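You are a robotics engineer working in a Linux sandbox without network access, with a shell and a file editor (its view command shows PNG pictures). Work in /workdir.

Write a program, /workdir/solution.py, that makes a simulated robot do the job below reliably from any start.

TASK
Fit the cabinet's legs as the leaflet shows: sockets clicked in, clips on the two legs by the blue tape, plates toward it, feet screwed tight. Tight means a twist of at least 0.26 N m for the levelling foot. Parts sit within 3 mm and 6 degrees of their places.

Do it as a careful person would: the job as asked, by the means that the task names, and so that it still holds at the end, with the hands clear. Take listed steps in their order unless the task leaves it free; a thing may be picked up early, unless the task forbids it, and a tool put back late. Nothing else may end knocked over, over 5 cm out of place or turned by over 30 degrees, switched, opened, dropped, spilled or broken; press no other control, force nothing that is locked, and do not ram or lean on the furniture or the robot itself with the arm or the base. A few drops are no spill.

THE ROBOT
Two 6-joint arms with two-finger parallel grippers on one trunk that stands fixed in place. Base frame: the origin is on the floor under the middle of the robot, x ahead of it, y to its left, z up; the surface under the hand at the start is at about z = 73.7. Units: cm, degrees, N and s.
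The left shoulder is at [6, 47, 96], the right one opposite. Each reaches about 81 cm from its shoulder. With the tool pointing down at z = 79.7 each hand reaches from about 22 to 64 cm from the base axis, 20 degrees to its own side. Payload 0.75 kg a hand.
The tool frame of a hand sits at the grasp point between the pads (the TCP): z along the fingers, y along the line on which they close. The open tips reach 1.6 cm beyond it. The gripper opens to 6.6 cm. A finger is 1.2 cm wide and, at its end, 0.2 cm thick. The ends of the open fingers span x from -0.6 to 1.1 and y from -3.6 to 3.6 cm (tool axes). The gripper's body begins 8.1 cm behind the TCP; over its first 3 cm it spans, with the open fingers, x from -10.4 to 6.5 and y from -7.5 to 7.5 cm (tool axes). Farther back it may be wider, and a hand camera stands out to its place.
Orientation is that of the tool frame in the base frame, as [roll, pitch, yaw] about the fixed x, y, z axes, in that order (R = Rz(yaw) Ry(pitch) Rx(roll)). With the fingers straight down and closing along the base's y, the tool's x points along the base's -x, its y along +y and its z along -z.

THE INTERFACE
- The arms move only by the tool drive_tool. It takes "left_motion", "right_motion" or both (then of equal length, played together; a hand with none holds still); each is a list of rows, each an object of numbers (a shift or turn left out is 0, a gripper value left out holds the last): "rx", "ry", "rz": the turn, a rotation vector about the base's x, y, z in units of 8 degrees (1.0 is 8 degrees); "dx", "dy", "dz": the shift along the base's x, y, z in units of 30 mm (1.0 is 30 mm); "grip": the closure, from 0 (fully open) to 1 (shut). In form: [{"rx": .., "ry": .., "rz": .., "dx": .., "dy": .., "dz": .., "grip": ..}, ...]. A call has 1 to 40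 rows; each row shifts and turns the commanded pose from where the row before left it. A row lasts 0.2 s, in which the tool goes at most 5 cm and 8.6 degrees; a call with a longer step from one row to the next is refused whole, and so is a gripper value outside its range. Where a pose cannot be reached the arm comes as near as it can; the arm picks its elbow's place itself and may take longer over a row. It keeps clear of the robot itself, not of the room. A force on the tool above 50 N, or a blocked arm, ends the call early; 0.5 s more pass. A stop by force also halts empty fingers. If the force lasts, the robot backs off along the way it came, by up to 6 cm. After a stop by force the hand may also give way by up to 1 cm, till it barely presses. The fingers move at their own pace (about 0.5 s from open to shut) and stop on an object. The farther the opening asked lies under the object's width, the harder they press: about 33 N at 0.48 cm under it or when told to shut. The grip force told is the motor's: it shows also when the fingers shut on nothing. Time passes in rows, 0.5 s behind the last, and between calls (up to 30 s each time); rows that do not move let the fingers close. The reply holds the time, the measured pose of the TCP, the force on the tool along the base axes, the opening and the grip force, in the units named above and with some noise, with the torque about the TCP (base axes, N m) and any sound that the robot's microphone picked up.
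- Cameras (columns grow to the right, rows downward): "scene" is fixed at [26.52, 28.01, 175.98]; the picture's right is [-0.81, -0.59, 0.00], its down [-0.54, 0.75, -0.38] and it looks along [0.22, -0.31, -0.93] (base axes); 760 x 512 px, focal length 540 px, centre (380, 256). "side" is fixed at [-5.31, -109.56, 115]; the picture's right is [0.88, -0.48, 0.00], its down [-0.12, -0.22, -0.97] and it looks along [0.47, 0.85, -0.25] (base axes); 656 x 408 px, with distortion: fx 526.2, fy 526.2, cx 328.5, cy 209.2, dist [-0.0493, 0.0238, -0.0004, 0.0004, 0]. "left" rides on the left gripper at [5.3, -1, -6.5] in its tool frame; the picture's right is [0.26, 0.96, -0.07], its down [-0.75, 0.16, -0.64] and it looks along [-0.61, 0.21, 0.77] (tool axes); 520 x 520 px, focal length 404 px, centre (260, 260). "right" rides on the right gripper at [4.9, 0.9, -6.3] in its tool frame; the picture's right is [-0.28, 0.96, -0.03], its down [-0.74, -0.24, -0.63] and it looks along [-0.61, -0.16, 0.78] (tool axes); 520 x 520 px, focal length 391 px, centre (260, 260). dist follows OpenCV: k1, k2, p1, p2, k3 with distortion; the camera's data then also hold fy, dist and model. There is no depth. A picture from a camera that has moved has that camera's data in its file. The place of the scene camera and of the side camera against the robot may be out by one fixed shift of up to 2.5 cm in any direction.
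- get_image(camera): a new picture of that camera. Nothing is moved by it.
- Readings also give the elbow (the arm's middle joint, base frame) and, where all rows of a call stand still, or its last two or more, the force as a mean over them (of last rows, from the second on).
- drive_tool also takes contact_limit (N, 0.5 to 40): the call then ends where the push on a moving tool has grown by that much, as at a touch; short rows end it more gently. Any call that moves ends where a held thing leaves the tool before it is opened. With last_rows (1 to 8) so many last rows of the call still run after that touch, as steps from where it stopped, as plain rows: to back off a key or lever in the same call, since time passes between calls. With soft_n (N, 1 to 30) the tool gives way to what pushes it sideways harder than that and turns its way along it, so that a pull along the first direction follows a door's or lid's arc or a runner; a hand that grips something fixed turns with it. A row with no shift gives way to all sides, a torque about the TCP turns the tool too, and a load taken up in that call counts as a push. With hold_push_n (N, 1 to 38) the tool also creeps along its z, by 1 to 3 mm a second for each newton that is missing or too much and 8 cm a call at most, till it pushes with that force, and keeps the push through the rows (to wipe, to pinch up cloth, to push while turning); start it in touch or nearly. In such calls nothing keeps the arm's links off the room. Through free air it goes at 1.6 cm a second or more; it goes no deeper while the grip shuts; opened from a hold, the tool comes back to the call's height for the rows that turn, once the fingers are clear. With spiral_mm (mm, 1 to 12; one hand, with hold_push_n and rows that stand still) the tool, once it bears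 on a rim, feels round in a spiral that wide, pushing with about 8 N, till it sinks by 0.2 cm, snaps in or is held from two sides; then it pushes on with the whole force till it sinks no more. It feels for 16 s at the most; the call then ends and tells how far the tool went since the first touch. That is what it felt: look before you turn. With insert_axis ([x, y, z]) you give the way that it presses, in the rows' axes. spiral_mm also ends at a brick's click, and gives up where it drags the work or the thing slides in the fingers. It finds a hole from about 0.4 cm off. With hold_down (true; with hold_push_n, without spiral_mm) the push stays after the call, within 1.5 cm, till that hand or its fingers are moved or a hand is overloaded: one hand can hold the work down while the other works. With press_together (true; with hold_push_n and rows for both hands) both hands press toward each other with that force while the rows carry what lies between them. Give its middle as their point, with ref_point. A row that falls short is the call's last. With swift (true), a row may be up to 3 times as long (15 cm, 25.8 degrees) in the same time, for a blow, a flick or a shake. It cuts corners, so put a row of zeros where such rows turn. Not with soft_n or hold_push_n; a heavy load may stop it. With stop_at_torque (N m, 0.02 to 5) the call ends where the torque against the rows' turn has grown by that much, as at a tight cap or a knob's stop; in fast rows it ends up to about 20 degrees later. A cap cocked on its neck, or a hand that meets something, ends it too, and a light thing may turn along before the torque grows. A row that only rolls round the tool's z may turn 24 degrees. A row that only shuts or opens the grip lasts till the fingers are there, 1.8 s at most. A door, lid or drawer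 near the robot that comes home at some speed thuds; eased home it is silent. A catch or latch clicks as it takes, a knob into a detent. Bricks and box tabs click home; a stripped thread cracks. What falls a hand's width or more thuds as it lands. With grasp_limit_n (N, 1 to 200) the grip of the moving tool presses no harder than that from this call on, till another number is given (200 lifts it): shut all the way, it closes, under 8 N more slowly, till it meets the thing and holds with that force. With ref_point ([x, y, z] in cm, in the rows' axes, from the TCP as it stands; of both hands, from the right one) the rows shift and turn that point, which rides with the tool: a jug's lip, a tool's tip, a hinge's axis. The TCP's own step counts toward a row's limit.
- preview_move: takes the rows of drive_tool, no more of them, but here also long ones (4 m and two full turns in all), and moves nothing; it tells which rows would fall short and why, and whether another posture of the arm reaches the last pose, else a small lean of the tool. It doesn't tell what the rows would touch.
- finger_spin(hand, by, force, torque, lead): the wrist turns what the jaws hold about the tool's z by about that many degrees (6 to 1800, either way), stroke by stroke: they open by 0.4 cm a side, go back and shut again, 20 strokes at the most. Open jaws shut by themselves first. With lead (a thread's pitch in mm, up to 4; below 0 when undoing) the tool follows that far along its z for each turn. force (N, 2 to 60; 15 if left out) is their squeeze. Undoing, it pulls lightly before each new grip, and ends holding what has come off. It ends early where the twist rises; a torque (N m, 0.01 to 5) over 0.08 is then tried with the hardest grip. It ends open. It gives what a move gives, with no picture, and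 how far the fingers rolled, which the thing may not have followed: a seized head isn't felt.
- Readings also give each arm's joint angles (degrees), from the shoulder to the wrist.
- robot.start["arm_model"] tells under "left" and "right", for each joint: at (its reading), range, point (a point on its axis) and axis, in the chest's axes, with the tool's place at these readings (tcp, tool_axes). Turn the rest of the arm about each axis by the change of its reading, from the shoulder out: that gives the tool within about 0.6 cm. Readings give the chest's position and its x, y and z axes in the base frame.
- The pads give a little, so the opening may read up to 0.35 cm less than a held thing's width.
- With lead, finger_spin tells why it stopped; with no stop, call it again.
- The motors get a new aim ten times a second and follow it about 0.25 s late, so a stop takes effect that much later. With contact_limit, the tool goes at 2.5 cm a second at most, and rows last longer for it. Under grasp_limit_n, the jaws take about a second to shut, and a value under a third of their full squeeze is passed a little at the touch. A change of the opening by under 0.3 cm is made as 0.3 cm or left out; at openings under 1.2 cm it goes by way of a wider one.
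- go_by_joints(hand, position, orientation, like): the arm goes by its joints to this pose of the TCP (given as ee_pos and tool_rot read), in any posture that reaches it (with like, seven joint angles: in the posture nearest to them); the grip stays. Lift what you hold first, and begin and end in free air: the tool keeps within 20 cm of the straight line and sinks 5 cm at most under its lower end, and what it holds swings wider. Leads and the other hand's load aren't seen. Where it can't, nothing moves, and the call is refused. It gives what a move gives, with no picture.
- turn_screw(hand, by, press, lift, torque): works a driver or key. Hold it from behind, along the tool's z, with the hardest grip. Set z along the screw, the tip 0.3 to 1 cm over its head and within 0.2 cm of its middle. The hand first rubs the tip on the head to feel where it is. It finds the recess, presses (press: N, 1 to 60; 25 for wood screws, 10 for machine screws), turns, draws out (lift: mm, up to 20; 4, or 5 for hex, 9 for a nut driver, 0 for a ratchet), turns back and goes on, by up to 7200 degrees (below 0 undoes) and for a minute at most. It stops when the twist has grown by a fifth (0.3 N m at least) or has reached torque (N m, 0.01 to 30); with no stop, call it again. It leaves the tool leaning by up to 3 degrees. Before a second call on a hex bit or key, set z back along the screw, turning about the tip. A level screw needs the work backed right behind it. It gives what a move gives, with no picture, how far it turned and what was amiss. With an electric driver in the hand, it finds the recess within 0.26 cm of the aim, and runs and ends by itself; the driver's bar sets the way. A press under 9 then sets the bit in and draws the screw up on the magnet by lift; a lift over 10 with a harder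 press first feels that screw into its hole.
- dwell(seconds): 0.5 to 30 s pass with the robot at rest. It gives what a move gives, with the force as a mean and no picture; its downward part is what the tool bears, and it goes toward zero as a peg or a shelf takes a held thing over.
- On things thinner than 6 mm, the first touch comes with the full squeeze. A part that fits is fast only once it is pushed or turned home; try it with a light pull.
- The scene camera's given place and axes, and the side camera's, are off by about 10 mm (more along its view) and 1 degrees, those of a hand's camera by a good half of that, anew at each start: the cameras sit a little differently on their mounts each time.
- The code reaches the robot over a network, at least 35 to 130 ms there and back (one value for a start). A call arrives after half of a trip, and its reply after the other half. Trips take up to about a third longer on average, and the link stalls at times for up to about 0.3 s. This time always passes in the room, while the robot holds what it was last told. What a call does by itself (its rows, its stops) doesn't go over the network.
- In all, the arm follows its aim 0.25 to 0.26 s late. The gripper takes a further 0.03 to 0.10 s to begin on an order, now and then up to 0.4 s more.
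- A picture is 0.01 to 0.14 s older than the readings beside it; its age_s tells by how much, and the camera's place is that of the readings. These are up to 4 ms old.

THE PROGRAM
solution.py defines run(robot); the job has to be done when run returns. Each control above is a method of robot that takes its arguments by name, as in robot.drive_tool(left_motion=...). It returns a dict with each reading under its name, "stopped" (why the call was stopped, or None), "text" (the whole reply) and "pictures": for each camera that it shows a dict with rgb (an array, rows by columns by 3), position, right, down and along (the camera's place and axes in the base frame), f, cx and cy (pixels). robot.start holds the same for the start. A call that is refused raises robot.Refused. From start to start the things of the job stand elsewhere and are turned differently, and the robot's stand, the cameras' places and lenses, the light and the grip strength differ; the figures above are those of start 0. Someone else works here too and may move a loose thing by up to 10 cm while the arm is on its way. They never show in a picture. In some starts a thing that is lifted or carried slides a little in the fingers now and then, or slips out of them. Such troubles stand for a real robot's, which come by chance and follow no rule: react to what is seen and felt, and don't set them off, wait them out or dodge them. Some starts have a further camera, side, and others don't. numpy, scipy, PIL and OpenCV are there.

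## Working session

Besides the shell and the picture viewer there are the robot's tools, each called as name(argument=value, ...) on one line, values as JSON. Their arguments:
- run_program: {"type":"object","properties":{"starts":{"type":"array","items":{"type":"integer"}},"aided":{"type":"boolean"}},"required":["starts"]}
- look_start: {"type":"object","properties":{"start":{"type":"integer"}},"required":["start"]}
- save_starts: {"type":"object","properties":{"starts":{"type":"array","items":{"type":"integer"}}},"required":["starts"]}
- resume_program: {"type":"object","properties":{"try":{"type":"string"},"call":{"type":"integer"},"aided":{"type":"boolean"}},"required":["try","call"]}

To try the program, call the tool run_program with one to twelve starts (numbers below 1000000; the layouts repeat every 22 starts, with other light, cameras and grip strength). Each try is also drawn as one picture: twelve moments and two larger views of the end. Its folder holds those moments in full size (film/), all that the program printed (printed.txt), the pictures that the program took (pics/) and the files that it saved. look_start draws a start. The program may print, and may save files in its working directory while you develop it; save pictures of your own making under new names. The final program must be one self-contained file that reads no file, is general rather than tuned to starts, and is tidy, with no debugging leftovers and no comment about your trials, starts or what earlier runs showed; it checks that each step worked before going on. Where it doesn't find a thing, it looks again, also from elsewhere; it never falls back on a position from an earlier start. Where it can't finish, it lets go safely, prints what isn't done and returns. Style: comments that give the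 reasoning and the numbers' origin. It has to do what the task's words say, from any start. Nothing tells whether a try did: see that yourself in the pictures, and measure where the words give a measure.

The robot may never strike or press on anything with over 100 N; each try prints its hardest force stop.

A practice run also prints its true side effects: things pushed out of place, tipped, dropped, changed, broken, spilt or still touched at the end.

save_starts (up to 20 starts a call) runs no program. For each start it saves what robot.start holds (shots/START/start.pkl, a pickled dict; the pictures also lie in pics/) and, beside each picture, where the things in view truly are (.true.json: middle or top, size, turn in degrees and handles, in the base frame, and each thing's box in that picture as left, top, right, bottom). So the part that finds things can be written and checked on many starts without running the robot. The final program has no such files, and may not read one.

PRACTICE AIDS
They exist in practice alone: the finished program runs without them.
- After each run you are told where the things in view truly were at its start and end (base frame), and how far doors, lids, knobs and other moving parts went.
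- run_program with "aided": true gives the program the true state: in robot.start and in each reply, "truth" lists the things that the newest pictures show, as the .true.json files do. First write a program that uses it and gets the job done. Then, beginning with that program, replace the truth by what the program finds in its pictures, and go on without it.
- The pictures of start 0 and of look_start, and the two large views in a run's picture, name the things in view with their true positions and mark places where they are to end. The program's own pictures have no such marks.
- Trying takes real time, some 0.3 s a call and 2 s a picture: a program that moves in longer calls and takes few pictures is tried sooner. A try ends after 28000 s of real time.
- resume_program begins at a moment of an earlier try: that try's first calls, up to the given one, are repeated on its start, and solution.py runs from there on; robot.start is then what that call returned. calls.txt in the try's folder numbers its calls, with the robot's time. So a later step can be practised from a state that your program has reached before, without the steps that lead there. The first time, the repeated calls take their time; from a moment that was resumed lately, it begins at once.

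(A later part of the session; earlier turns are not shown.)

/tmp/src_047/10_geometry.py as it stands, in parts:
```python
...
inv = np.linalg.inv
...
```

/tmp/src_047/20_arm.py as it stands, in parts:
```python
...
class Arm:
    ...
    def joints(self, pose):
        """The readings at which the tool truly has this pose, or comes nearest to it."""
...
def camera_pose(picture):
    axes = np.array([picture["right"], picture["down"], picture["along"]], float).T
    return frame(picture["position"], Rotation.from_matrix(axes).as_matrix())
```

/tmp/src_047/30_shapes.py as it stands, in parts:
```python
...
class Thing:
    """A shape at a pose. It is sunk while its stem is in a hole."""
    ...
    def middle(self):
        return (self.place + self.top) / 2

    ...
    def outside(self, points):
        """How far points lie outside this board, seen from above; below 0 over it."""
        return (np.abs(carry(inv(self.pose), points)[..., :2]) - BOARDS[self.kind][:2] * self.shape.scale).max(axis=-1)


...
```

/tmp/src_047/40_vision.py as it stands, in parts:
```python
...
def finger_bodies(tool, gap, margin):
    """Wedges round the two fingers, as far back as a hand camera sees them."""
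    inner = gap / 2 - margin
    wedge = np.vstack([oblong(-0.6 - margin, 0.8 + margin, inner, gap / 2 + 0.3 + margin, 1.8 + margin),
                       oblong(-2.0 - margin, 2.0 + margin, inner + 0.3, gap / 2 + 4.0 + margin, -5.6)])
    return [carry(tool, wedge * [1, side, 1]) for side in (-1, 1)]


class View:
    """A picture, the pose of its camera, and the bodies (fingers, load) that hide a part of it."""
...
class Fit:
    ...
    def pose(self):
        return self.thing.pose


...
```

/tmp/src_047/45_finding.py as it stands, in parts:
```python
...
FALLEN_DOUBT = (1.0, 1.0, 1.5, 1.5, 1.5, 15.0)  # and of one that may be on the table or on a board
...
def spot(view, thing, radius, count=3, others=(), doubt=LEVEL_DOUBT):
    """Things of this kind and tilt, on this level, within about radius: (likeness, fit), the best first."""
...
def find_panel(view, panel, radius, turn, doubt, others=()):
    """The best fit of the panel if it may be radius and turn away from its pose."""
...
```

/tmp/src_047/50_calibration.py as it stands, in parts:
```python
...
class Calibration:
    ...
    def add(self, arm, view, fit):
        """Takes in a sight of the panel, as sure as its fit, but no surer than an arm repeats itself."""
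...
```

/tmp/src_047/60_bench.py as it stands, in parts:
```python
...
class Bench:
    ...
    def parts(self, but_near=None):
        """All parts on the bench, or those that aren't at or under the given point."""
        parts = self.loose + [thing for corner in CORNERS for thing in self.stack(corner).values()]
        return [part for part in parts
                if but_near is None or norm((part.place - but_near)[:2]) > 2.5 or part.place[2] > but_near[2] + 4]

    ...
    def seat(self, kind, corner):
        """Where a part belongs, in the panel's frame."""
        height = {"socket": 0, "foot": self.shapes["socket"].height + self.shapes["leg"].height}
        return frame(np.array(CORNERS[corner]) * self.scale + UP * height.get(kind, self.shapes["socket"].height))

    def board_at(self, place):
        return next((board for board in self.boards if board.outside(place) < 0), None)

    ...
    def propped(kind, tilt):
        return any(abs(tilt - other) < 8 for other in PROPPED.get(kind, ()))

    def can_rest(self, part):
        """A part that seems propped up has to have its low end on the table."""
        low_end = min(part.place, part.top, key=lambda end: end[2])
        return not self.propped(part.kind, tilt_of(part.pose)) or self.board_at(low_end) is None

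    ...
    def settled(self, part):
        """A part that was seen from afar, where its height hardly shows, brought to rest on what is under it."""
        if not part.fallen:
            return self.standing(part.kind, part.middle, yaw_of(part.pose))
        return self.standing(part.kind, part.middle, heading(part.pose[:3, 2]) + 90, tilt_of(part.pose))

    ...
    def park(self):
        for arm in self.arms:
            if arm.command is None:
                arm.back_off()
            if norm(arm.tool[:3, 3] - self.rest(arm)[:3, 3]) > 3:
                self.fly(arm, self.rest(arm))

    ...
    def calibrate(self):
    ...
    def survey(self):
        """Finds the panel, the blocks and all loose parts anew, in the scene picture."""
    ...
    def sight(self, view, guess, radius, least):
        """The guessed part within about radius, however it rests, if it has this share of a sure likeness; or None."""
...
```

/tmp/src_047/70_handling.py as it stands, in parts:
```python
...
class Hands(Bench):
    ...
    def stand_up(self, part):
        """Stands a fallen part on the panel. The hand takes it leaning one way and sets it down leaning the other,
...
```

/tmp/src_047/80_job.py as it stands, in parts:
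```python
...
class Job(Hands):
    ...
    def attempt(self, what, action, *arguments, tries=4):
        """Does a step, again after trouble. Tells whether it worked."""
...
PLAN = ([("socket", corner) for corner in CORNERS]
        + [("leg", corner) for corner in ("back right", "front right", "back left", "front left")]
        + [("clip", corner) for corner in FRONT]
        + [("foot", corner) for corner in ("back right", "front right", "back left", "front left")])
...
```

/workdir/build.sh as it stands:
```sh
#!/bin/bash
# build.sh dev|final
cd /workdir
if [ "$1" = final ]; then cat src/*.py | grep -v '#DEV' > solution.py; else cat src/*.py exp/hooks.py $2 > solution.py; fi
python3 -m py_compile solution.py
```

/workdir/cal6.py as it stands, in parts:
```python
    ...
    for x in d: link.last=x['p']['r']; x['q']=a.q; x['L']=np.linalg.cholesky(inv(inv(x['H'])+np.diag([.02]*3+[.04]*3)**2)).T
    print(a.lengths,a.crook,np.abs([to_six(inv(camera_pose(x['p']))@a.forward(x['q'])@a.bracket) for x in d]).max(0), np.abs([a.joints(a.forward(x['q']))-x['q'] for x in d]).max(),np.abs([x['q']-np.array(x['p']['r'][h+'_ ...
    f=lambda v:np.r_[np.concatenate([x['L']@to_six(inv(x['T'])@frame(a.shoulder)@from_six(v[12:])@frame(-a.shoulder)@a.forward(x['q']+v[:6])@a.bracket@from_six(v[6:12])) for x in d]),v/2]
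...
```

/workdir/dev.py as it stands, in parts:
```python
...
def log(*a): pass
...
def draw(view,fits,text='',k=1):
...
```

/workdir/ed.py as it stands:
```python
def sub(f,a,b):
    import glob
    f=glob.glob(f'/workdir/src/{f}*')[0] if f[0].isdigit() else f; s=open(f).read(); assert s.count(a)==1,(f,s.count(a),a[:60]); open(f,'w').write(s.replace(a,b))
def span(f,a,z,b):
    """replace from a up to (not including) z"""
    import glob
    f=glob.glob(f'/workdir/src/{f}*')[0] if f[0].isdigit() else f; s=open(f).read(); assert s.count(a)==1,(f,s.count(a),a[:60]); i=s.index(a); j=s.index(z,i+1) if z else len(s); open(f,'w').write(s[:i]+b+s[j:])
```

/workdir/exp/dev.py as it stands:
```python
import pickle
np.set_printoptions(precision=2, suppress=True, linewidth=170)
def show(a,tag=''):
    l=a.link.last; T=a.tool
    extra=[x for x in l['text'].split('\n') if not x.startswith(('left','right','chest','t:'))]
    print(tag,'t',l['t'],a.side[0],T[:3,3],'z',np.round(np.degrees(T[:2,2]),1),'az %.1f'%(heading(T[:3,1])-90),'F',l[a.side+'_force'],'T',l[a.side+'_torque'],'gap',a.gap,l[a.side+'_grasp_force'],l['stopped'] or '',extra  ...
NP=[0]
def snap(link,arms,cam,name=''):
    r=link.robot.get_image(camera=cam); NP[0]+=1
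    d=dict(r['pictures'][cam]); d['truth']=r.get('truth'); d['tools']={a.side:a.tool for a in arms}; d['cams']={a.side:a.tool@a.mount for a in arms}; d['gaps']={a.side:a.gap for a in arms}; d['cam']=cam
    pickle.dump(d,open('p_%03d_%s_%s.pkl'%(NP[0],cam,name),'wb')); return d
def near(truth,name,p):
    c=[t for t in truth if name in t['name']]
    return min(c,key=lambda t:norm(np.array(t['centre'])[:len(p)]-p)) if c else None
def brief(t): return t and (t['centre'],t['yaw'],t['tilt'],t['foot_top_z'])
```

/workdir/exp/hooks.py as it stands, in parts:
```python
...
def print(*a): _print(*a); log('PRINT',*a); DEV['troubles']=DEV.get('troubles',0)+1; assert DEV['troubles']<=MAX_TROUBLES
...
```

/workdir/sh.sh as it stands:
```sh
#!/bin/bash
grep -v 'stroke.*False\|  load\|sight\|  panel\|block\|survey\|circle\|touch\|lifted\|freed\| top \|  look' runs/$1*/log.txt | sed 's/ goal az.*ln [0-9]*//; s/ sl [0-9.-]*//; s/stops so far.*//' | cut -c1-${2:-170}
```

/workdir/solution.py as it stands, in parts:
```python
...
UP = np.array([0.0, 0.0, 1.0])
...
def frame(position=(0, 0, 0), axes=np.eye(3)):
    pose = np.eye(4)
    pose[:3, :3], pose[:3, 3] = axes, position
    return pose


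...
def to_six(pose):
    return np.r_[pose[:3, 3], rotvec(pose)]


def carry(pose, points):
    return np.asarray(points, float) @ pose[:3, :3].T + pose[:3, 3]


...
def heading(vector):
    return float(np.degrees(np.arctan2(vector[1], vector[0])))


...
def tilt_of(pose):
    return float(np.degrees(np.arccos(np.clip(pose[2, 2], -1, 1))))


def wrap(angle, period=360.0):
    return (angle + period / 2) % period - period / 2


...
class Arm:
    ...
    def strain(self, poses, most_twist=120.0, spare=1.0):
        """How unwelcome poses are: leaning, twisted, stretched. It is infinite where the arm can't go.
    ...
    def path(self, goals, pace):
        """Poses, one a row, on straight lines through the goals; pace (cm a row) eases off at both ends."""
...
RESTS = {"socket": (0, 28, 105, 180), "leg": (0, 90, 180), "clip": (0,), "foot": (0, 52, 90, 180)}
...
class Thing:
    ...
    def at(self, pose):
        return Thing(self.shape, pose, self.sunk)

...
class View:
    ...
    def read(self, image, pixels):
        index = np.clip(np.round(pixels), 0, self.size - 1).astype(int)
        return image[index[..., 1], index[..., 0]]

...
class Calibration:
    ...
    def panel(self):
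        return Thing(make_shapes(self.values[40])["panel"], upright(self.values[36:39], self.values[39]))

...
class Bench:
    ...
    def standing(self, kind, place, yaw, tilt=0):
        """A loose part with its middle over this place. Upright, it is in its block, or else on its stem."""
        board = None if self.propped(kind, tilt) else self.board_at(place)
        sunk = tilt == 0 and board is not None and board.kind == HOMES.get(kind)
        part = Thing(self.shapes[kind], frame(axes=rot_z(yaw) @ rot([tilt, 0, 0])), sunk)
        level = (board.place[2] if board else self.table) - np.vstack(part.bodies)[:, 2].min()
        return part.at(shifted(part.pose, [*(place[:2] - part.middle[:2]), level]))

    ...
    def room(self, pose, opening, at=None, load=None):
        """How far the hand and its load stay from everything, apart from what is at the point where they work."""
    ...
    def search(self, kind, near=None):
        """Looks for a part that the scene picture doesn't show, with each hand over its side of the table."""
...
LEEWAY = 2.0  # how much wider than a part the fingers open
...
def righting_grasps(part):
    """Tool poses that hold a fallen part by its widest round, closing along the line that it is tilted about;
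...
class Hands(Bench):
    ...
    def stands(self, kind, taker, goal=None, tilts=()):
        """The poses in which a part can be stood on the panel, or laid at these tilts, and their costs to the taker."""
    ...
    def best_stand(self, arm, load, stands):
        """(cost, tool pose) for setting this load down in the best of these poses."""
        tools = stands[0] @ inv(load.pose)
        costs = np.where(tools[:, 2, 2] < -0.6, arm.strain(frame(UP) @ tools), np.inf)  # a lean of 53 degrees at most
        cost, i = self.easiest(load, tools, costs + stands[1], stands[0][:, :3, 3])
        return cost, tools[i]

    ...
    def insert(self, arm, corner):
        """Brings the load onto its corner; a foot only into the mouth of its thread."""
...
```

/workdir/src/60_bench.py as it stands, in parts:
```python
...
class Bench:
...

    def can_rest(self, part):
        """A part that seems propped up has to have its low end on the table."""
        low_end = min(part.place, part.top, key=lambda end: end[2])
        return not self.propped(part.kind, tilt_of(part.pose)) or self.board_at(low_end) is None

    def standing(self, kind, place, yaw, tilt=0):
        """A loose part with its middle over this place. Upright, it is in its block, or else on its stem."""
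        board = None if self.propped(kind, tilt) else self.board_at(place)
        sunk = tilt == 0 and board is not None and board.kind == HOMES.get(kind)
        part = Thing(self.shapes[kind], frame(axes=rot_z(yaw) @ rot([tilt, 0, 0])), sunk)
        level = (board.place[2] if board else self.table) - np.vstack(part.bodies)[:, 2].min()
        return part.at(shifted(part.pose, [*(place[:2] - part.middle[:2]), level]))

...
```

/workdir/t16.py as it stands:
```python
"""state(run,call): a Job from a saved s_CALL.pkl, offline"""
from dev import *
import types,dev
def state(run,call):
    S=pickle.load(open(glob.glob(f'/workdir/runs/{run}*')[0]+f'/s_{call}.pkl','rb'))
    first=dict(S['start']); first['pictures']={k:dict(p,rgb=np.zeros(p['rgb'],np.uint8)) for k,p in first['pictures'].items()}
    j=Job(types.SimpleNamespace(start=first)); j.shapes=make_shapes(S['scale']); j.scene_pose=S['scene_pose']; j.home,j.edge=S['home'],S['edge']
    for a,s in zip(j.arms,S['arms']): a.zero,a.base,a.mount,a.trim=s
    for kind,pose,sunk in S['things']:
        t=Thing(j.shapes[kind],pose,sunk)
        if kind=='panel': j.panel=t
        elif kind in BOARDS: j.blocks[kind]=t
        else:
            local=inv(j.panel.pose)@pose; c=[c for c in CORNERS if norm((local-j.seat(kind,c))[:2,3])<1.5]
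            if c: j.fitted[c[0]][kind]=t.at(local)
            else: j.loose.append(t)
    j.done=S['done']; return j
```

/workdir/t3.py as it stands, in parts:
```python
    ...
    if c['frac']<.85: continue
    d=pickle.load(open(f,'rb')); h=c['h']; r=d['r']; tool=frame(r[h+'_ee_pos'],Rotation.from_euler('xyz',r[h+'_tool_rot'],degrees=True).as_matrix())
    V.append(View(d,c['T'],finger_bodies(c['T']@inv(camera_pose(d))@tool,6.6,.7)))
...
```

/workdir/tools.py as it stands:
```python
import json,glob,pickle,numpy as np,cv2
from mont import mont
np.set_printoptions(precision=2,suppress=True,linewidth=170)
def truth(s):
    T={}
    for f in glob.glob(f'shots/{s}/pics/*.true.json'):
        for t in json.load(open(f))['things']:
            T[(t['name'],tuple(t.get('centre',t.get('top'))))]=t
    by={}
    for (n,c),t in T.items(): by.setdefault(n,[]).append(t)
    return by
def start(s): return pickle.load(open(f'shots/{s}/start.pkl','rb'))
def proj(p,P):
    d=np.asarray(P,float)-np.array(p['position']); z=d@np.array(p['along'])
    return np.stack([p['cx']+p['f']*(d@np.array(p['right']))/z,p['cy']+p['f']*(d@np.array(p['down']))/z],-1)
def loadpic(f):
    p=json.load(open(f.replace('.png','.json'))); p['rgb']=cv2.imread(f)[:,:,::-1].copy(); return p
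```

View /workdir/v/a.png

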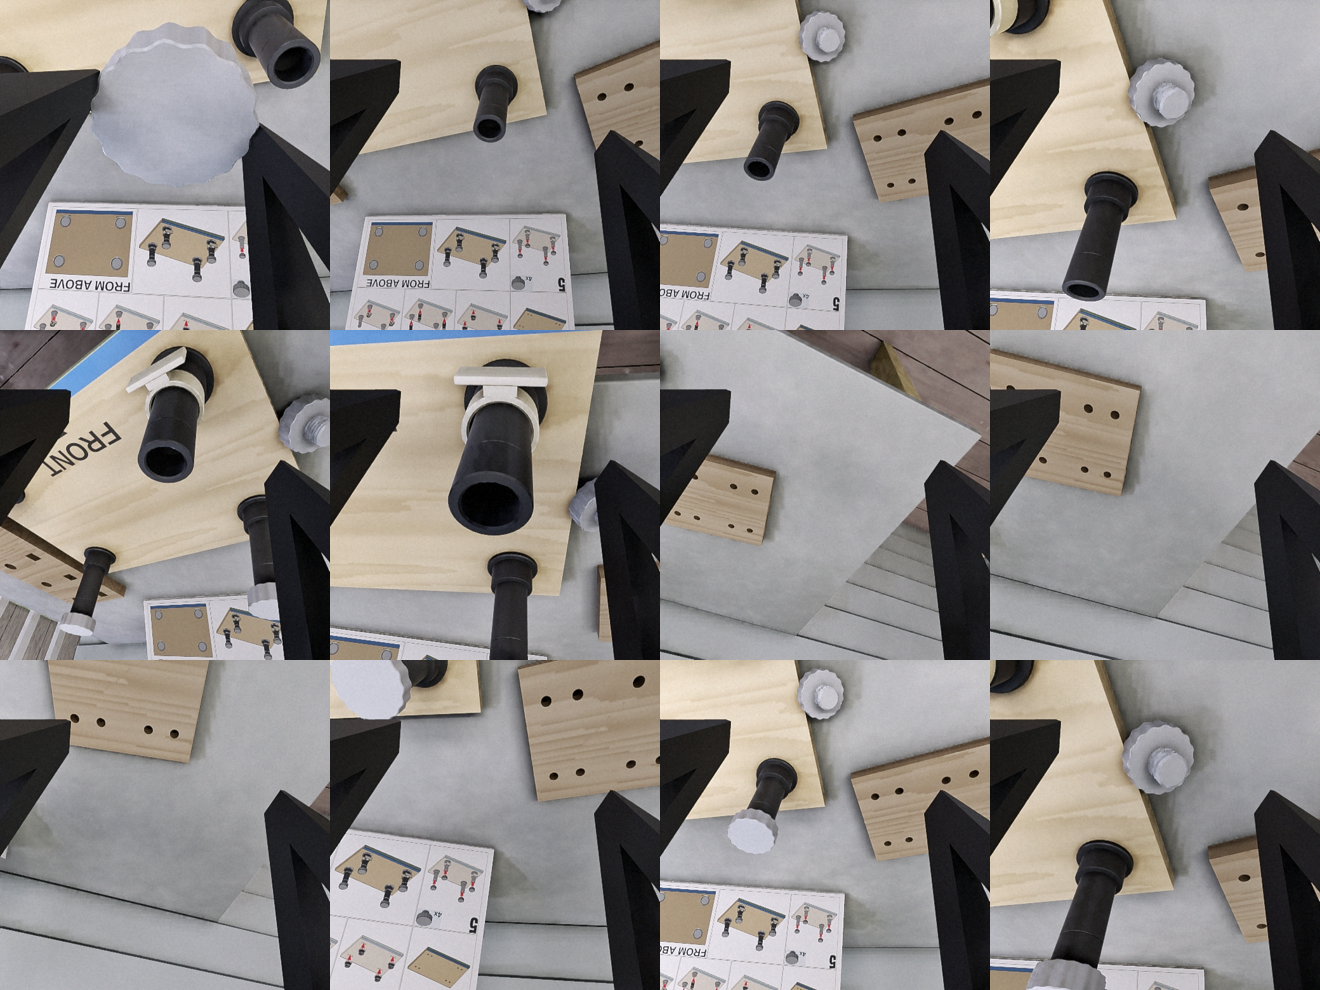

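```bash
cd /workdir && ./build.sh dev && grep '== .*foot 0' runs/033_start343/log.txt; cat > /tmp/t20.py <<'E'
import sys,re; sys.path.insert(0,'/workdir')
from t16 import *
import time
c=int(re.search(r'c(\d+) == back left foot 0',open('/workdir/runs/033_start343/log.txt').read())[1])
j=state('033_start343',c); print(to_six(j.panel.pose).round(1), j.scale)
for gap in (0.0,0.5):
  for yy in (-1.0,):
    place=carry(j.panel.pose,np.array([-(19*j.scale+2.33*j.scale+gap),yy,0]))
    part=j.standing('foot',place,0,180); j.loose.append(part)
    poses,loads=righting_grasps(part); tilts=[t for t in RESTS['foot'] if 0<t<194]
    arm=j.arms[0]; stands=j.stands('foot',arm,tilts=tilts); costs=arm.strain(frame(UP*2.5)@poses)
    print(gap,place.round(1),np.isfinite(costs).sum(),len(costs))
    out=[]
    for i in np.flatnonzero(np.isfinite(costs)):
        r=j.room(poses[i],part.shape.waist+LEEWAY,part.place)
        if r>-0.5: out.append((round(r,2),round(wrap(heading(poses[i][:3,1]))),round(180-tilt_of(poses[i])),round(costs[i],1),round(j.best_stand(arm,part.at(loads[i]),stands)[0],1)))
    print([tuple(map(float,o)) for o in sorted(set(out),reverse=True)[:25]]); j.loose.remove(part)
E
python3 /tmp/t20.py; cp /tmp/solution_047.py solution.py; cat dev.py | head -20
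```

```text
 738 #65 c495 == back right foot 0
 936 #68 c614 == front right foot 0
1096 #71 c684 == back left foot 0
1291 #76 c772 == front left foot 0
[ 41.5   5.4  75.3  -0.   -0.  -95. ] 1.071813196662822
0.0 [42.5 28.2 75.3] 360 600
[(1.54, 0.0, 36.0, 4.3, 86.2), (1.54, 0.0, 36.0, 4.3, 78.3), (1.54, -180.0, 36.0, 5.0, 83.3), (1.54, -180.0, 36.0, 5.0, 82.4), (1.53, 0.0, 32.0, 3.9, 85.8), (1.53, 0.0, 32.0, 3.9, 77.9), (1.53, -180.0, 32.0, 4.8, 83.1), (1.53, -180.0, 32.0, 4.8, 81.8), (1.51, 0.0, 28.0, 3.5, 85.3), (1.51, 0.0, 28.0, 3.5, 77.6), (1.51, -180.0, 28.0, 4.5, 82.8), (1.51, -180.0, 28.0, 4.5, 80.8), (1.5, 0.0, 40.0, 4.7, 86.5), (1.5, 0.0, 40.0, 4.7, 57.2), (1.5, 0.0, 24.0, 3.1, 84.5), (1.5, 0.0, 24.0, 3.1, 77.3), (1.5, 0.0, 20.0, 2.8, 83.7), (1.5, 0.0, 20.0, 2.8, 76.9), (1.5, 0.0, 16.0, 2.4, 83.3), (1.5, 0.0, 16.0, 2.4, 76.6), (1.5, -180.0, 40.0, 5.3, 83.5), (1.5, -180.0, 40.0, 5.3, 57.6), (1.5, -180.0, 24.0, 4.3, 82.5), (1.5, -180.0, 24.0, 4.3, 79.9), (1.5, -180.0, 20.0, 4.0, 82.3)]
0.5 [42.5 28.7 75.3] 360 600
[(2.0, 0.0, 24.0, 3.2, 84.5), (2.0, 0.0, 24.0, 3.2, 77.3), (2.0, 0.0, 20.0, 2.8, 83.7), (2.0, 0.0, 20.0, 2.8, 76.9), (2.0, 0.0, 16.0, 2.4, 83.3), (2.0, 0.0, 16.0, 2.4, 76.6), (2.0, -180.0, 24.0, 4.2, 82.5), (2.0, -180.0, 24.0, 4.2, 79.9), (2.0, -180.0, 20.0, 4.0, 82.3), (2.0, -180.0, 20.0, 4.0, 78.8), (2.0, -180.0, 16.0, 3.7, 82.0), (2.0, -180.0, 16.0, 3.7, 78.4), (1.97, 0.0, 28.0, 3.6, 85.3), (1.97, 0.0, 28.0, 3.6, 77.6), (1.97, -180.0, 28.0, 4.5, 82.8), (1.97, -180.0, 28.0, 4.5, 80.8), (1.95, 0.0, 12.0, 2.0, 82.9), (1.95, 0.0, 12.0, 2.0, 76.2), (1.95, -180.0, 12.0, 3.5, 81.7), (1.95, -180.0, 12.0, 3.5, 77.3), (1.77, 0.0, 8.0, 1.6, 82.5), (1.77, 0.0, 8.0, 1.6, 75.9), (1.77, -180.0, 8.0, 3.2, 81.5), (1.77, -180.0, 8.0, 3.2, 76.0), (1.76, 0.0, 32.0, 4.0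, 85.8)]
import glob,pickle,sys,time,os
from tools import start,truth,mont
exec(''.join(open(f).read() for f in sorted(glob.glob('/workdir/src/*.py'))))
def log(*a): pass
STEPS=tuple(KIT)
np.set_printoptions(precision=2,suppress=True,linewidth=170)
KIND={'leg socket':'socket','cabinet leg':'leg','kick board clip':'clip','levelling foot':'foot','cabinet floor panel':'panel'}
def true_pose(t,shapes):
    sh=shapes[KIND[t['name']]]; c=np.array(t['centre'],float); sc=shapes['leg'].waist/3.2
    if sh.name=='panel': return upright(c+UP*.9*sc,t['yaw'])
    c[2]-=(sh.height-sh.stem)/2
    if sh.name=='clip': c+=rot_z(t['yaw'])@[0,.45*sc,0]
    return upright(c,t['yaw'])
def draw(view,fits,text='',k=1):
    im=view.rgb[:,:,::-1].astype(np.uint8).copy(); im=(255*(im/255.)**.7).astype(np.uint8)
    m=view.mask(view.cover).astype(np.uint8); cs,_=cv2.findContours(1-m,cv2.RETR_LIST,cv2.CHAIN_APPROX_SIMPLE); cv2.drawContours(im,cs,-1,(255,255,0),1)
    im=cv2.resize(im,None,fx=k,fy=k,interpolation=cv2.INTER_CUBIC)
    for f in fits:
        if hasattr(f,'debug'):
            px,n,off,found,miss,_=f.debug
```

```bash
cd /workdir && cat > /tmp/t21.py <<'E'
import sys,re,json; sys.path.insert(0,'/workdir')
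from t16 import *
from PIL import Image
c=1096 and 684
j=state('033_start343',c); arm=j.arms[0]; ims=[]
for n in (818,1020,1022,1024,1051):
    p=json.load(open(f'/workdir/runs/047_start475/pics/{n}_left.json')); p['rgb']=np.array(Image.open(f'/workdir/runs/047_start475/pics/{n}_left.png').convert('RGB'))
    cam=camera_pose(p); tool=cam@inv(arm.bracket)
    view=View(p,cam,finger_bodies(tool,6.6,0.7))
    fit=find_panel(view,j.panel,6,9,(4,4,3,4,4,5))
    fix=j.panel.pose@inv(fit.pose); view=View(p,fix@cam,finger_bodies(fix@tool,6.6,0.5))
    print(n,'panel',fit.support,fit.count,to_six(inv(j.panel.pose)@fit.pose))
    guess=j.standing('foot',carry(j.panel.pose,np.array([-22.8,-3,0])),0,180)
    fs=[]
    for tilt in (180,155):
      for mark,f in spot(view,j.standing('foot',guess.middle,0,tilt),5,2,j.parts(),FALLEN_DOUBT):
        loc=inv(j.panel.pose)@f.pose
        print('   ',tilt,round(mark,2),round(f.support,2),round(f.closeness,2),loc[:3,3],round(tilt_of(f.pose)),round(heading(loc[:3,2]))); fs.append(f)
    ims.append(draw(view,fs[:1]))
cv2.imwrite('/workdir/v/a.png',np.hstack(ims[:3]))
E
python3 /tmp/t21.py; sed -n 68,78p src/30_shapes.py; grep -n "FALLEN_DOUBT *=" src/*.py
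```

```text
818 panel 0.5409836065573771 61 [ 2.6  -1.73 -0.58  1.86  0.19  7.91]
    180 0.45 0.57 0.38 [-24.63  -5.66   1.1 ] 180 15
    155 0.84 0.93 0.8 [-24.03  -0.26   1.78] 154 -3
1020 panel 0.5757575757575758 66 [-2.56 -1.48 -0.7   0.09  0.41  8.58]
    155 0.86 0.73 0.54 [-18.56  -1.32   1.83] 155 115
1022 panel 0.5714285714285714 28 [-6.97 -0.77  0.36  2.95 -0.09 -5.43]
1024 panel 0.0 0 [ 10.27  -2.2   -0.33 -17.57   4.71  12.36]
    180 0.47 0.6 0.4 [-28.24  -4.14  -0.27] 180 77
    180 0.47 0.55 0.39 [-25.95  -3.81  -0.18] 180 42
    155 0.53 0.83 0.66 [-22.22  -6.78   1.03] 155 45
1051 panel 0.5632183908045977 87 [ 1.22 -2.96  2.95 -7.78 -5.26  1.51]
    180 0.76 0.76 0.54 [-22.01  -1.61   0.07] 179 125
    155 0.78 0.78 0.59 [-22.15  -2.16   0.09] 155 82
BOARDS = {"panel": PANEL, "socket block": np.array([8.5, 8.0, 1.8]), "leg block": np.array([8.0, 15.5, 2.2])}
HOMES = {"socket": "socket block", "leg": "leg block", "foot": "leg block"}  # the pegs lie along their block's x
# The tilts about its x at which a part can rest, by its shape: upright, on stem and rim, on its side, on its top.
RESTS = {"socket": (0, 28, 105, 180), "leg": (0, 90, 180), "clip": (0,), "foot": (0, 52, 90, 180)}
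PROPPED = {"leg": (70, 108)}  # and with one end on the table, the other on a board's edge


def make_shapes(scale):
    x, y, _ = PANEL
    rim = np.array([[x, TAPE_EDGE, 0], [x, y, 0], [-x, y, 0], [-x, TAPE_EDGE, 0]])
    tape = np.array([[x, TAPE_EDGE, 0.04], [-x, TAPE_EDGE, 0.04]])
src/45_finding.py:8:FALLEN_DOUBT = (1.0, 1.0, 1.5, 1.5, 1.5, 15.0)  # and of one that may be on the table or on a board
```

View /workdir/v/a.png

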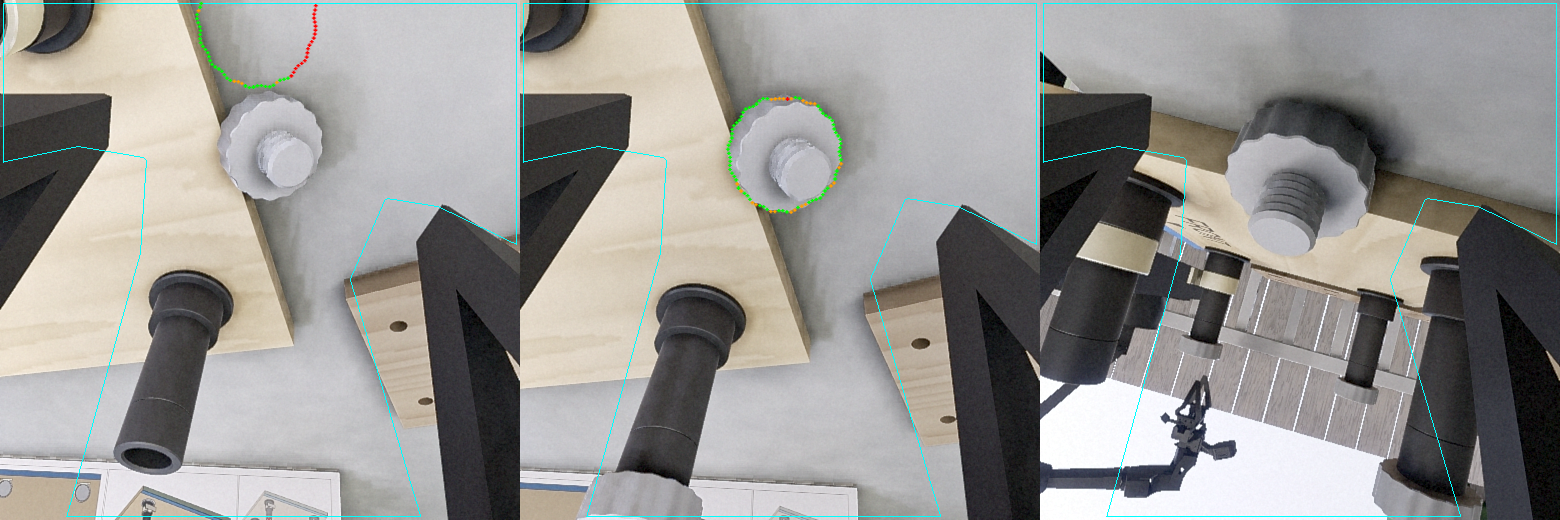

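```bash
cd /workdir && cat > replay.py <<'E'
"""rebuild(run,start): calibrates a Job offline from the pictures of a try of the final build"""
from dev import *
import types,json,re
from PIL import Image
class Rep:
    def __init__(s,run,st):
        s.D=glob.glob(f'/workdir/runs/{run}*')[0]; s.files=sorted(glob.glob(s.D+'/pics/*.png'),key=lambda f:int(re.search(r'pics/(\d+)',f)[1]))
        s.files=[f for f in s.files if '/000_' not in f]
        s.j=j=Job(types.SimpleNamespace(start=pickle.load(open(f'/workdir/shots/{st}/start.pkl','rb')))); j.link.last=dict(j.link.last)
        j.park=lambda:None; j.travel=lambda *a:None; j.link.picture=s.picture; s.i=0
    def seek(s,n): s.i=[int(re.search(r'pics/(\d+)',f)[1]) for f in s.files].index(n)
    def picture(s,cam):
        f=s.files[s.i]; s.i+=1; assert cam in f,(cam,f)
        p=json.load(open(f[:-4]+'.json')); p['rgb']=np.array(Image.open(f).convert('RGB'))
        for a in s.j.arms:
            if a.side==cam:
                T=camera_pose(p)@inv(a.bracket); q=a.joints(a.base@T)+a.zero
                s.j.link.last.update({cam+'_joint angles':np.insert(q,2,0),cam+'_ee_pos':T[:3,3],cam+'_tool_rot':Rotation.from_matrix(T[:3,:3]).as_euler('xyz',degrees=True)})
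        return p
E
cat > /tmp/t22.py <<'E'
import sys; sys.path.insert(0,'/workdir')
from replay import *
r=Rep('047_start475',475); j=r.j; j.calibrate(); j.survey(); j.home=j.panel.pose; print(to_six(j.home),j.scale,len(j.loose),j.blocks.keys())
j.loose=[]
for k,c in PLAN[:-2]: j.fitted[c][k]=Thing(j.shapes[k],j.seat(k,c)); j.done.add((k,c))
r.seek(812); j.survey(); print(to_six(j.panel.pose),[(p.kind,p.place) for p in j.loose])
s=dict(j.link.robot.start); s.pop('truth',0); s['pictures']={k:dict(p,rgb=np.shape(p['rgb'])) for k,p in s['pictures'].items()}
pickle.dump(dict(start=s,scale=j.scale,scene_pose=j.scene_pose,done=j.done,home=j.home,edge=j.edge,arms=[(a.zero,a.base,a.mount,a.trim) for a in j.arms],things=[(t.kind,t.pose,t.sunk) for t in j.boards+j.parts()]),open(r.D+'/s_0.pkl','wb'))
E
python3 /tmp/t22.py; grep -n get_image runs/047_start475/calls.txt | sed -n '66,80p' | cut -d: -f2 | tr '\n' ';'; ls runs/047_start475/pics/*.png | sed 's/.*\///' | sort -n | grep -v '^000' | sed -n '66,80p' | tr '\n' ' '
```

```text
[ 48.2    7.14  75.34  -0.    -0.   -92.44] 1.071703863802141 14 dict_keys(['leg block', 'socket block'])
[ 39.44   4.29  75.34   0.     0.   -89.29] [('foot', array([ 53.6 , -31.12,  75.84]))]
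510 766.0 s get_image;518 782.0 s get_image;619 969.9 s get_image;621 972.7 s get_image;632 991.2 s get_image;707 1153.7 s get_image;709 1157.7 s get_image;720 1178.1 s get_image;732 1199.1 s get_image;744 1214.7 s get_image;753 1228.9 s get_image;755 1233.0 s get_image;757 1247.2 s get_image;759 1261.6 s get_image;770 1275.3 s get_image;560_right.png 568_right.png 673_right.png 675_right.png 687_right.png 764_right.png 767_right.png 778_right.png 790_left.png 802_left.png 812_scene.png 814_left.png 816_left.png 818_left.png 829_scene.png 
```

```bash
cd /workdir && cp runs/047_start475/s_0.pkl runs/047_start475/s_753.pkl; cat > /tmp/e.py <<'E'
import sys; sys.path.insert(0,'/workdir')
from ed import *
sub('30','''PROPPED = {"leg": (70, 108)}  # and with one end on the table, the other on a board's edge''',
'''# And those with one side on the table, the other on a board's edge.
PROPPED = {"socket": (152,), "leg": (70, 108), "foot": (154,)}''')
span('60','    def can_rest(self, part):','    def standing(','''    def can_rest(self, part):
        """A part that seems propped up has to touch the table, and reach to a board (as nearly as it is seen)."""
        points = np.vstack(part.bodies)
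        spans = (self.board_at(points[points[:, 2].argmin()]) is None
                 and any(board.outside(points).min() < 0.7 for board in self.boards))
        return spans or not self.propped(part.kind, tilt_of(part.pose))

''')
E
python3 /tmp/e.py; cat > /tmp/t23.py <<'E'
import sys; sys.path.insert(0,'/workdir')
from replay import *
from t16 import state
import dev
def log(*a): print('      ',*[('%.2f/%d'%(x.support,x.count) if isinstance(x,Fit) else '%.2f'%x if isinstance(x,float) else x) for x in a])
dev.log=log
r=Rep('047_start475',475); j=state('047_start475',0); r.j=j; j.link.last=dict(j.link.last); j.link.picture=r.picture; arm=j.arms[0]
def show(n,p): print(n,None if p is None else (p.middle.round(2),round(tilt_of(p.pose)),round(heading(p.pose[:3,2]))))
for a,b in ((816,818),(1018,1020),(1049,1051),(1076,1078),(1102,1104)):
    part=j.standing('foot',arm.shoulder+[40,-20,0],0)
    for n,rad in ((a,15.),(b,1.9)):
        r.seek(n); t=time.time(); part=j.sight(j.view(arm),part,rad,0.85); show(n,part)
        if part is None: break
        part=j.settled(part); show('  settled %.0fs'%(time.time()-t),part)
    if part and a==1018:
        r.seek(1022); show(1022,j.sight(j.view(arm),part,1.5,0.55))
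E
python3 /tmp/t23.py
```

```text
         sight 0.85/147 0.59 1 0.80/59 0.58 179 0.92/60 0.60 154
816 (array([39.02, 26.83, 75.83]), 154, -26)
  settled 13s (array([39.02, 26.83, 75.24]), 154, -26)
         sight 0.91/82 0.82 154 0.79/82 0.58 154 0.64/168 0.46 50
818 (array([39.06, 26.78, 75.44]), 155, -87)
  settled 1s (array([39.06, 26.78, 75.23]), 155, -87)
         sight 0.83/147 0.57 1 0.76/59 0.58 179 0.86/59 0.64 154
1018 (array([39.05, 26.84, 75.66]), 154, -16)
  settled 14s (array([39.05, 26.84, 75.24]), 154, -16)
         sight 0.96/89 0.86 154 0.77/88 0.59 154 0.64/175 0.47 51 0.60/88 0.43 179 0.61/88 0.48 179
1020 (array([39.05, 26.81, 75.44]), 155, -89)
  settled 1s (array([39.05, 26.81, 75.22]), 155, -89)
         sight 0.92/118 0.69 154 0.87/119 0.69 154
1022 (array([39.14, 26.92, 75.32]), 155, -85)
         sight 0.79/142 0.56 1 0.70/53 0.49 179 0.85/55 0.60 153
1049 (array([39.08, 26.83, 75.47]), 154, 52)
  settled 12s (array([39.08, 26.83, 75.25]), 154, 52)
         sight 0.93/73 0.82 154 0.82/72 0.62 154 0.70/159 0.50 50 0.71/72 0.56 179 0.71/72 0.56 179
1051 (array([39.05, 26.8 , 75.38]), 154, -87)
  settled 1s (array([39.05, 26.8 , 75.24]), 154, -87)
         sight 0.83/151 0.56 1 0.81/64 0.55 179 0.89/64 0.62 154
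1076 (array([39.03, 26.84, 75.54]), 154, 55)
  settled 14s (array([39.03, 26.84, 75.24]), 154, 55)
         sight 0.96/95 0.84 154 0.68/97 0.50 153 0.60/186 0.42 52
1078 (array([39.07, 26.81, 75.43]), 154, -89)
  settled 1s (array([39.07, 26.81, 75.24]), 154, -89)
         sight 0.90/147 0.62 1 0.85/59 0.58 179 0.90/60 0.65 154
1102 (array([39.06, 26.83, 75.66]), 154, -14)
  settled 13s (array([39.06, 26.83, 75.23]), 154, -14)
         sight 0.96/82 0.84 154 0.76/82 0.61 154 0.55/170 0.43 2 0.62/168 0.50 49 0.68/81 0.46 179
1104 (array([39.05, 26.81, 75.46]), 155, -87)
  settled 1s (array([39.05, 26.81, 75.23]), 155, -87)
```

```bash
cd /workdir && cat > /tmp/main4.py <<'E'
def run(robot):
    job = Job(robot)
    print(job.attempt("lost foot", lambda: job.stand_up(job.search("foot", np.array([48.0, 18, 86])))))
    job.park()
E
python3 mkresume.py 047_start475 753 /tmp/main4.py
```

```text
(no output)
```

resume_program(try="047_start475", call=753)

```text
start 475: the program ran to its end; ended at 1341 s after 49 calls; force stops 0; side effects: lg floor hangs over the edge; picture: runs/049_start475/film.png
truly, at the start (base frame, cm): cabinet floor panel middle [47.9, 7.1, 74.4], turned -93.0 degrees; cabinet leg middle [34.9, -23.5, 78.8], turned -179.0 degrees; kick board clip middle [36.9, 44.0, 74.4], turned -60.0 degrees; cabinet leg middle [43.7, -23.0, 78.8], turned -174.0 degrees; kick board clip middle [34.2, 33.2, 74.4], turned -86.0 degrees; cabinet leg middle [52.6, -22.5, 78.8], turned 93.0 degrees; cabinet leg middle [61.5, -21.9, 78.8], turned 93.0 degrees; leg socket middle [51.9, 43.5, 76.2], turned 98.0 degrees; levelling foot middle [35.4, -32.2, 75.7], turned 175.0 degrees; leg socket middle [53.3, 34.0, 76.2], turned 98.0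 degrees; levelling foot middle [44.2, -31.7, 75.7], turned -8.0 degrees; leg socket middle [61.4, 44.9, 76.2], turned 98.0 degrees; levelling foot middle [53.1, -31.2, 75.7], turned -2.0 degrees; leg socket middle [62.8, 35.4, 76.2], turned 100.0 degrees; levelling foot middle [62.0, -30.7, 75.7], turned 130.0 degrees; leg block middle [48.4, -27.2, 74.6], turned -87.0 degrees
truly, at the end (base frame, cm): cabinet floor panel middle [39.1, 4.2, 74.4], turned -89.0 degrees; cabinet leg middle [48.9, -10.2, 81.3], turned -180.0 degrees; kick board clip middle [29.2, -10.4, 79.2], turned -87.0 degrees; cabinet leg middle [29.6, -10.3, 81.3], turned 179.0 degrees; kick board clip middle [28.9, 18.6, 79.2], turned -93.0 degrees; cabinet leg middle [29.4, 18.6, 81.3], turned 91.0 degrees; cabinet leg middle [48.7, 18.9, 81.3], turned 90.0 degrees; leg socket middle [48.6, 18.8, 76.2], turned 91.0 degrees; levelling foot middle [48.9, -10.2, 86.2], turned -155.0 degrees; leg socket middle [29.4, 18.6, 76.2], turned 91.0 degrees; levelling foot middle [29.6, -10.3, 86.2], turned 55.0 degrees; leg socket middle [48.9, -10.2, 76.2], turned 91.0 degrees; levelling foot middle [53.2, -31.2, 75.7], turned -2.0 degrees; leg socket middle [29.6, -10.3, 76.2], turned 91.0 degrees; levelling foot middle [46.7, 9.5, 77.2], turned -26.0 degrees; socket block middle [57.1, 39.4, 74.4], turned -80.0 degrees
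True
```

```bash
cd /workdir; sed 's/ goal az.*ln [0-9]*//; s/stops so far.*//' runs/048*/log.txt | cut -c1-170 | head -70
```

```text
sed: can't read runs/048*/log.txt: No such file or directory
```

```bash
cd /workdir && ls -d runs/04[6-9]* | sed 's/_start.*//' | uniq -c; sed 's/ goal az.*ln [0-9]*//; s/stops so far.*//' runs/049*/log.txt | cut -c1-170 | head -50
```

```text
     12 runs/046
     12 runs/047
      1 runs/049
1232 #0 c3 == lost foot 0
1234 #1 c5   sight
1234 #1 c5   search [48.00 18.00 86.00] None
1253 #2 c7   sight sup 0.87/150 0.58 1 sup 0.77/65 0.57 179 sup 0.97/65 0.64 154
1253 #2 c7   search [46.00 27.00 96.00] foot[39.09 27.18 76.29] y-23 t154.0
1272 #3 c9   sight sup 0.93/97 0.81 154 sup 0.95/93 0.82 154 sup 0.60/183 0.45 50
1272 #3 c9   search [46.00 27.00 96.00] foot[39.06 27.16 76.28] y-19 t154.3
1272 #3 c9   righting foot[39.06 27.16 76.01] y-2 t154.3 60.20 left
1276 #4 c11   sight sup 0.95/119 0.76 154 sup 0.93/119 0.75 154 sup 0.57/206 0.39 1
1276 #4 c11   look 12.50 [0.06 -0.01 0.18] foot[39.11 27.15 76.18] y2 t154.5
1284 #4 c17   round l[39.07 26.59 76.38] az -92 ln 12 sl 18.6 Fz -5 Tz 0.05 gap 6.61 off[-0.05 0.01 0.04]
1289 #4 c20   lifted foot False l[39.05 26.66 78.91] az -92 ln 12 sl 18.5 Fz -6 Tz 0.01 gap 4.93 off[0.01 -0.01 -0.03]
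1300 #4 c24   down l[38.94 3.73 78.91] az 38 ln 53 sl 2.6 Fz 10 Tz 0.10 gap 4.93 off[0.09 -0.10 0.49]
1304 #4 c27   righting foot[38.86 3.66 77.84] y128 t89.6 10.09 left
1308 #5 c29   sight sup 0.70/224 0.46 89
1308 #5 c29   look 12.50 [0.81 0.51 0.09] foot[39.67 4.17 77.93] y127 t89.9
1317 #5 c36   round l[40.83 5.08 78.57] az 38 ln 44 sl 2.8 Fz -2 Tz -0.05 gap 6.61 off[-0.05 -0.00 -0.04]
1321 #5 c39   lifted foot False l[40.76 5.21 81.13] az 38 ln 44 sl 2.9 Fz -5 Tz 0.07 gap 4.93 off[-0.02 0.06 0.11]
1325 #6 c41   load sup 0.83/133 [-0.08 0.01 -0.03 -0.56 0.41 0.03] foot[39.59 5.70 80.48] y76 t1.0
1325 #6 c41   panel sup 0.00/8 sup 0.96/26 [0.13 0.10 0.00 0.01 -0.01 0.01] panel[39.54 4.16 75.34] y-89 t0.0
1332 #6 c45   down l[46.32 9.78 78.84] az -15 ln 46 sl 16.7 Fz 5 Tz -0.02 gap 4.93 off[0.03 -0.10 0.02]
1336 #6 c48 PRINT True
```

```bash
cd /workdir; ./build.sh final; awk 'length>120' solution.py; grep -c 'DEV' solution.py; diff /tmp/solution_047.py solution.py
```

```text
0
535c535,536
< PROPPED = {"leg": (70, 108)}  # and with one end on the table, the other on a board's edge
---
> # And those with one side on the table, the other on a board's edge.
> PROPPED = {"socket": (152,), "leg": (70, 108), "foot": (154,)}
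1135,1137c1136,1140
<         """A part that seems propped up has to have its low end on the table."""
<         low_end = min(part.place, part.top, key=lambda end: end[2])
<         return not self.propped(part.kind, tilt_of(part.pose)) or self.board_at(low_end) is None
---
>         """A part that seems propped up has to touch the table, and reach to a board (as nearly as it is seen)."""
>         points = np.vstack(part.bodies)
>         spans = (self.board_at(points[points[:, 2].argmin()]) is None
>                  and any(board.outside(points).min() < 0.7 for board in self.boards))
>         return spans or not self.propped(part.kind, tilt_of(part.pose))
```

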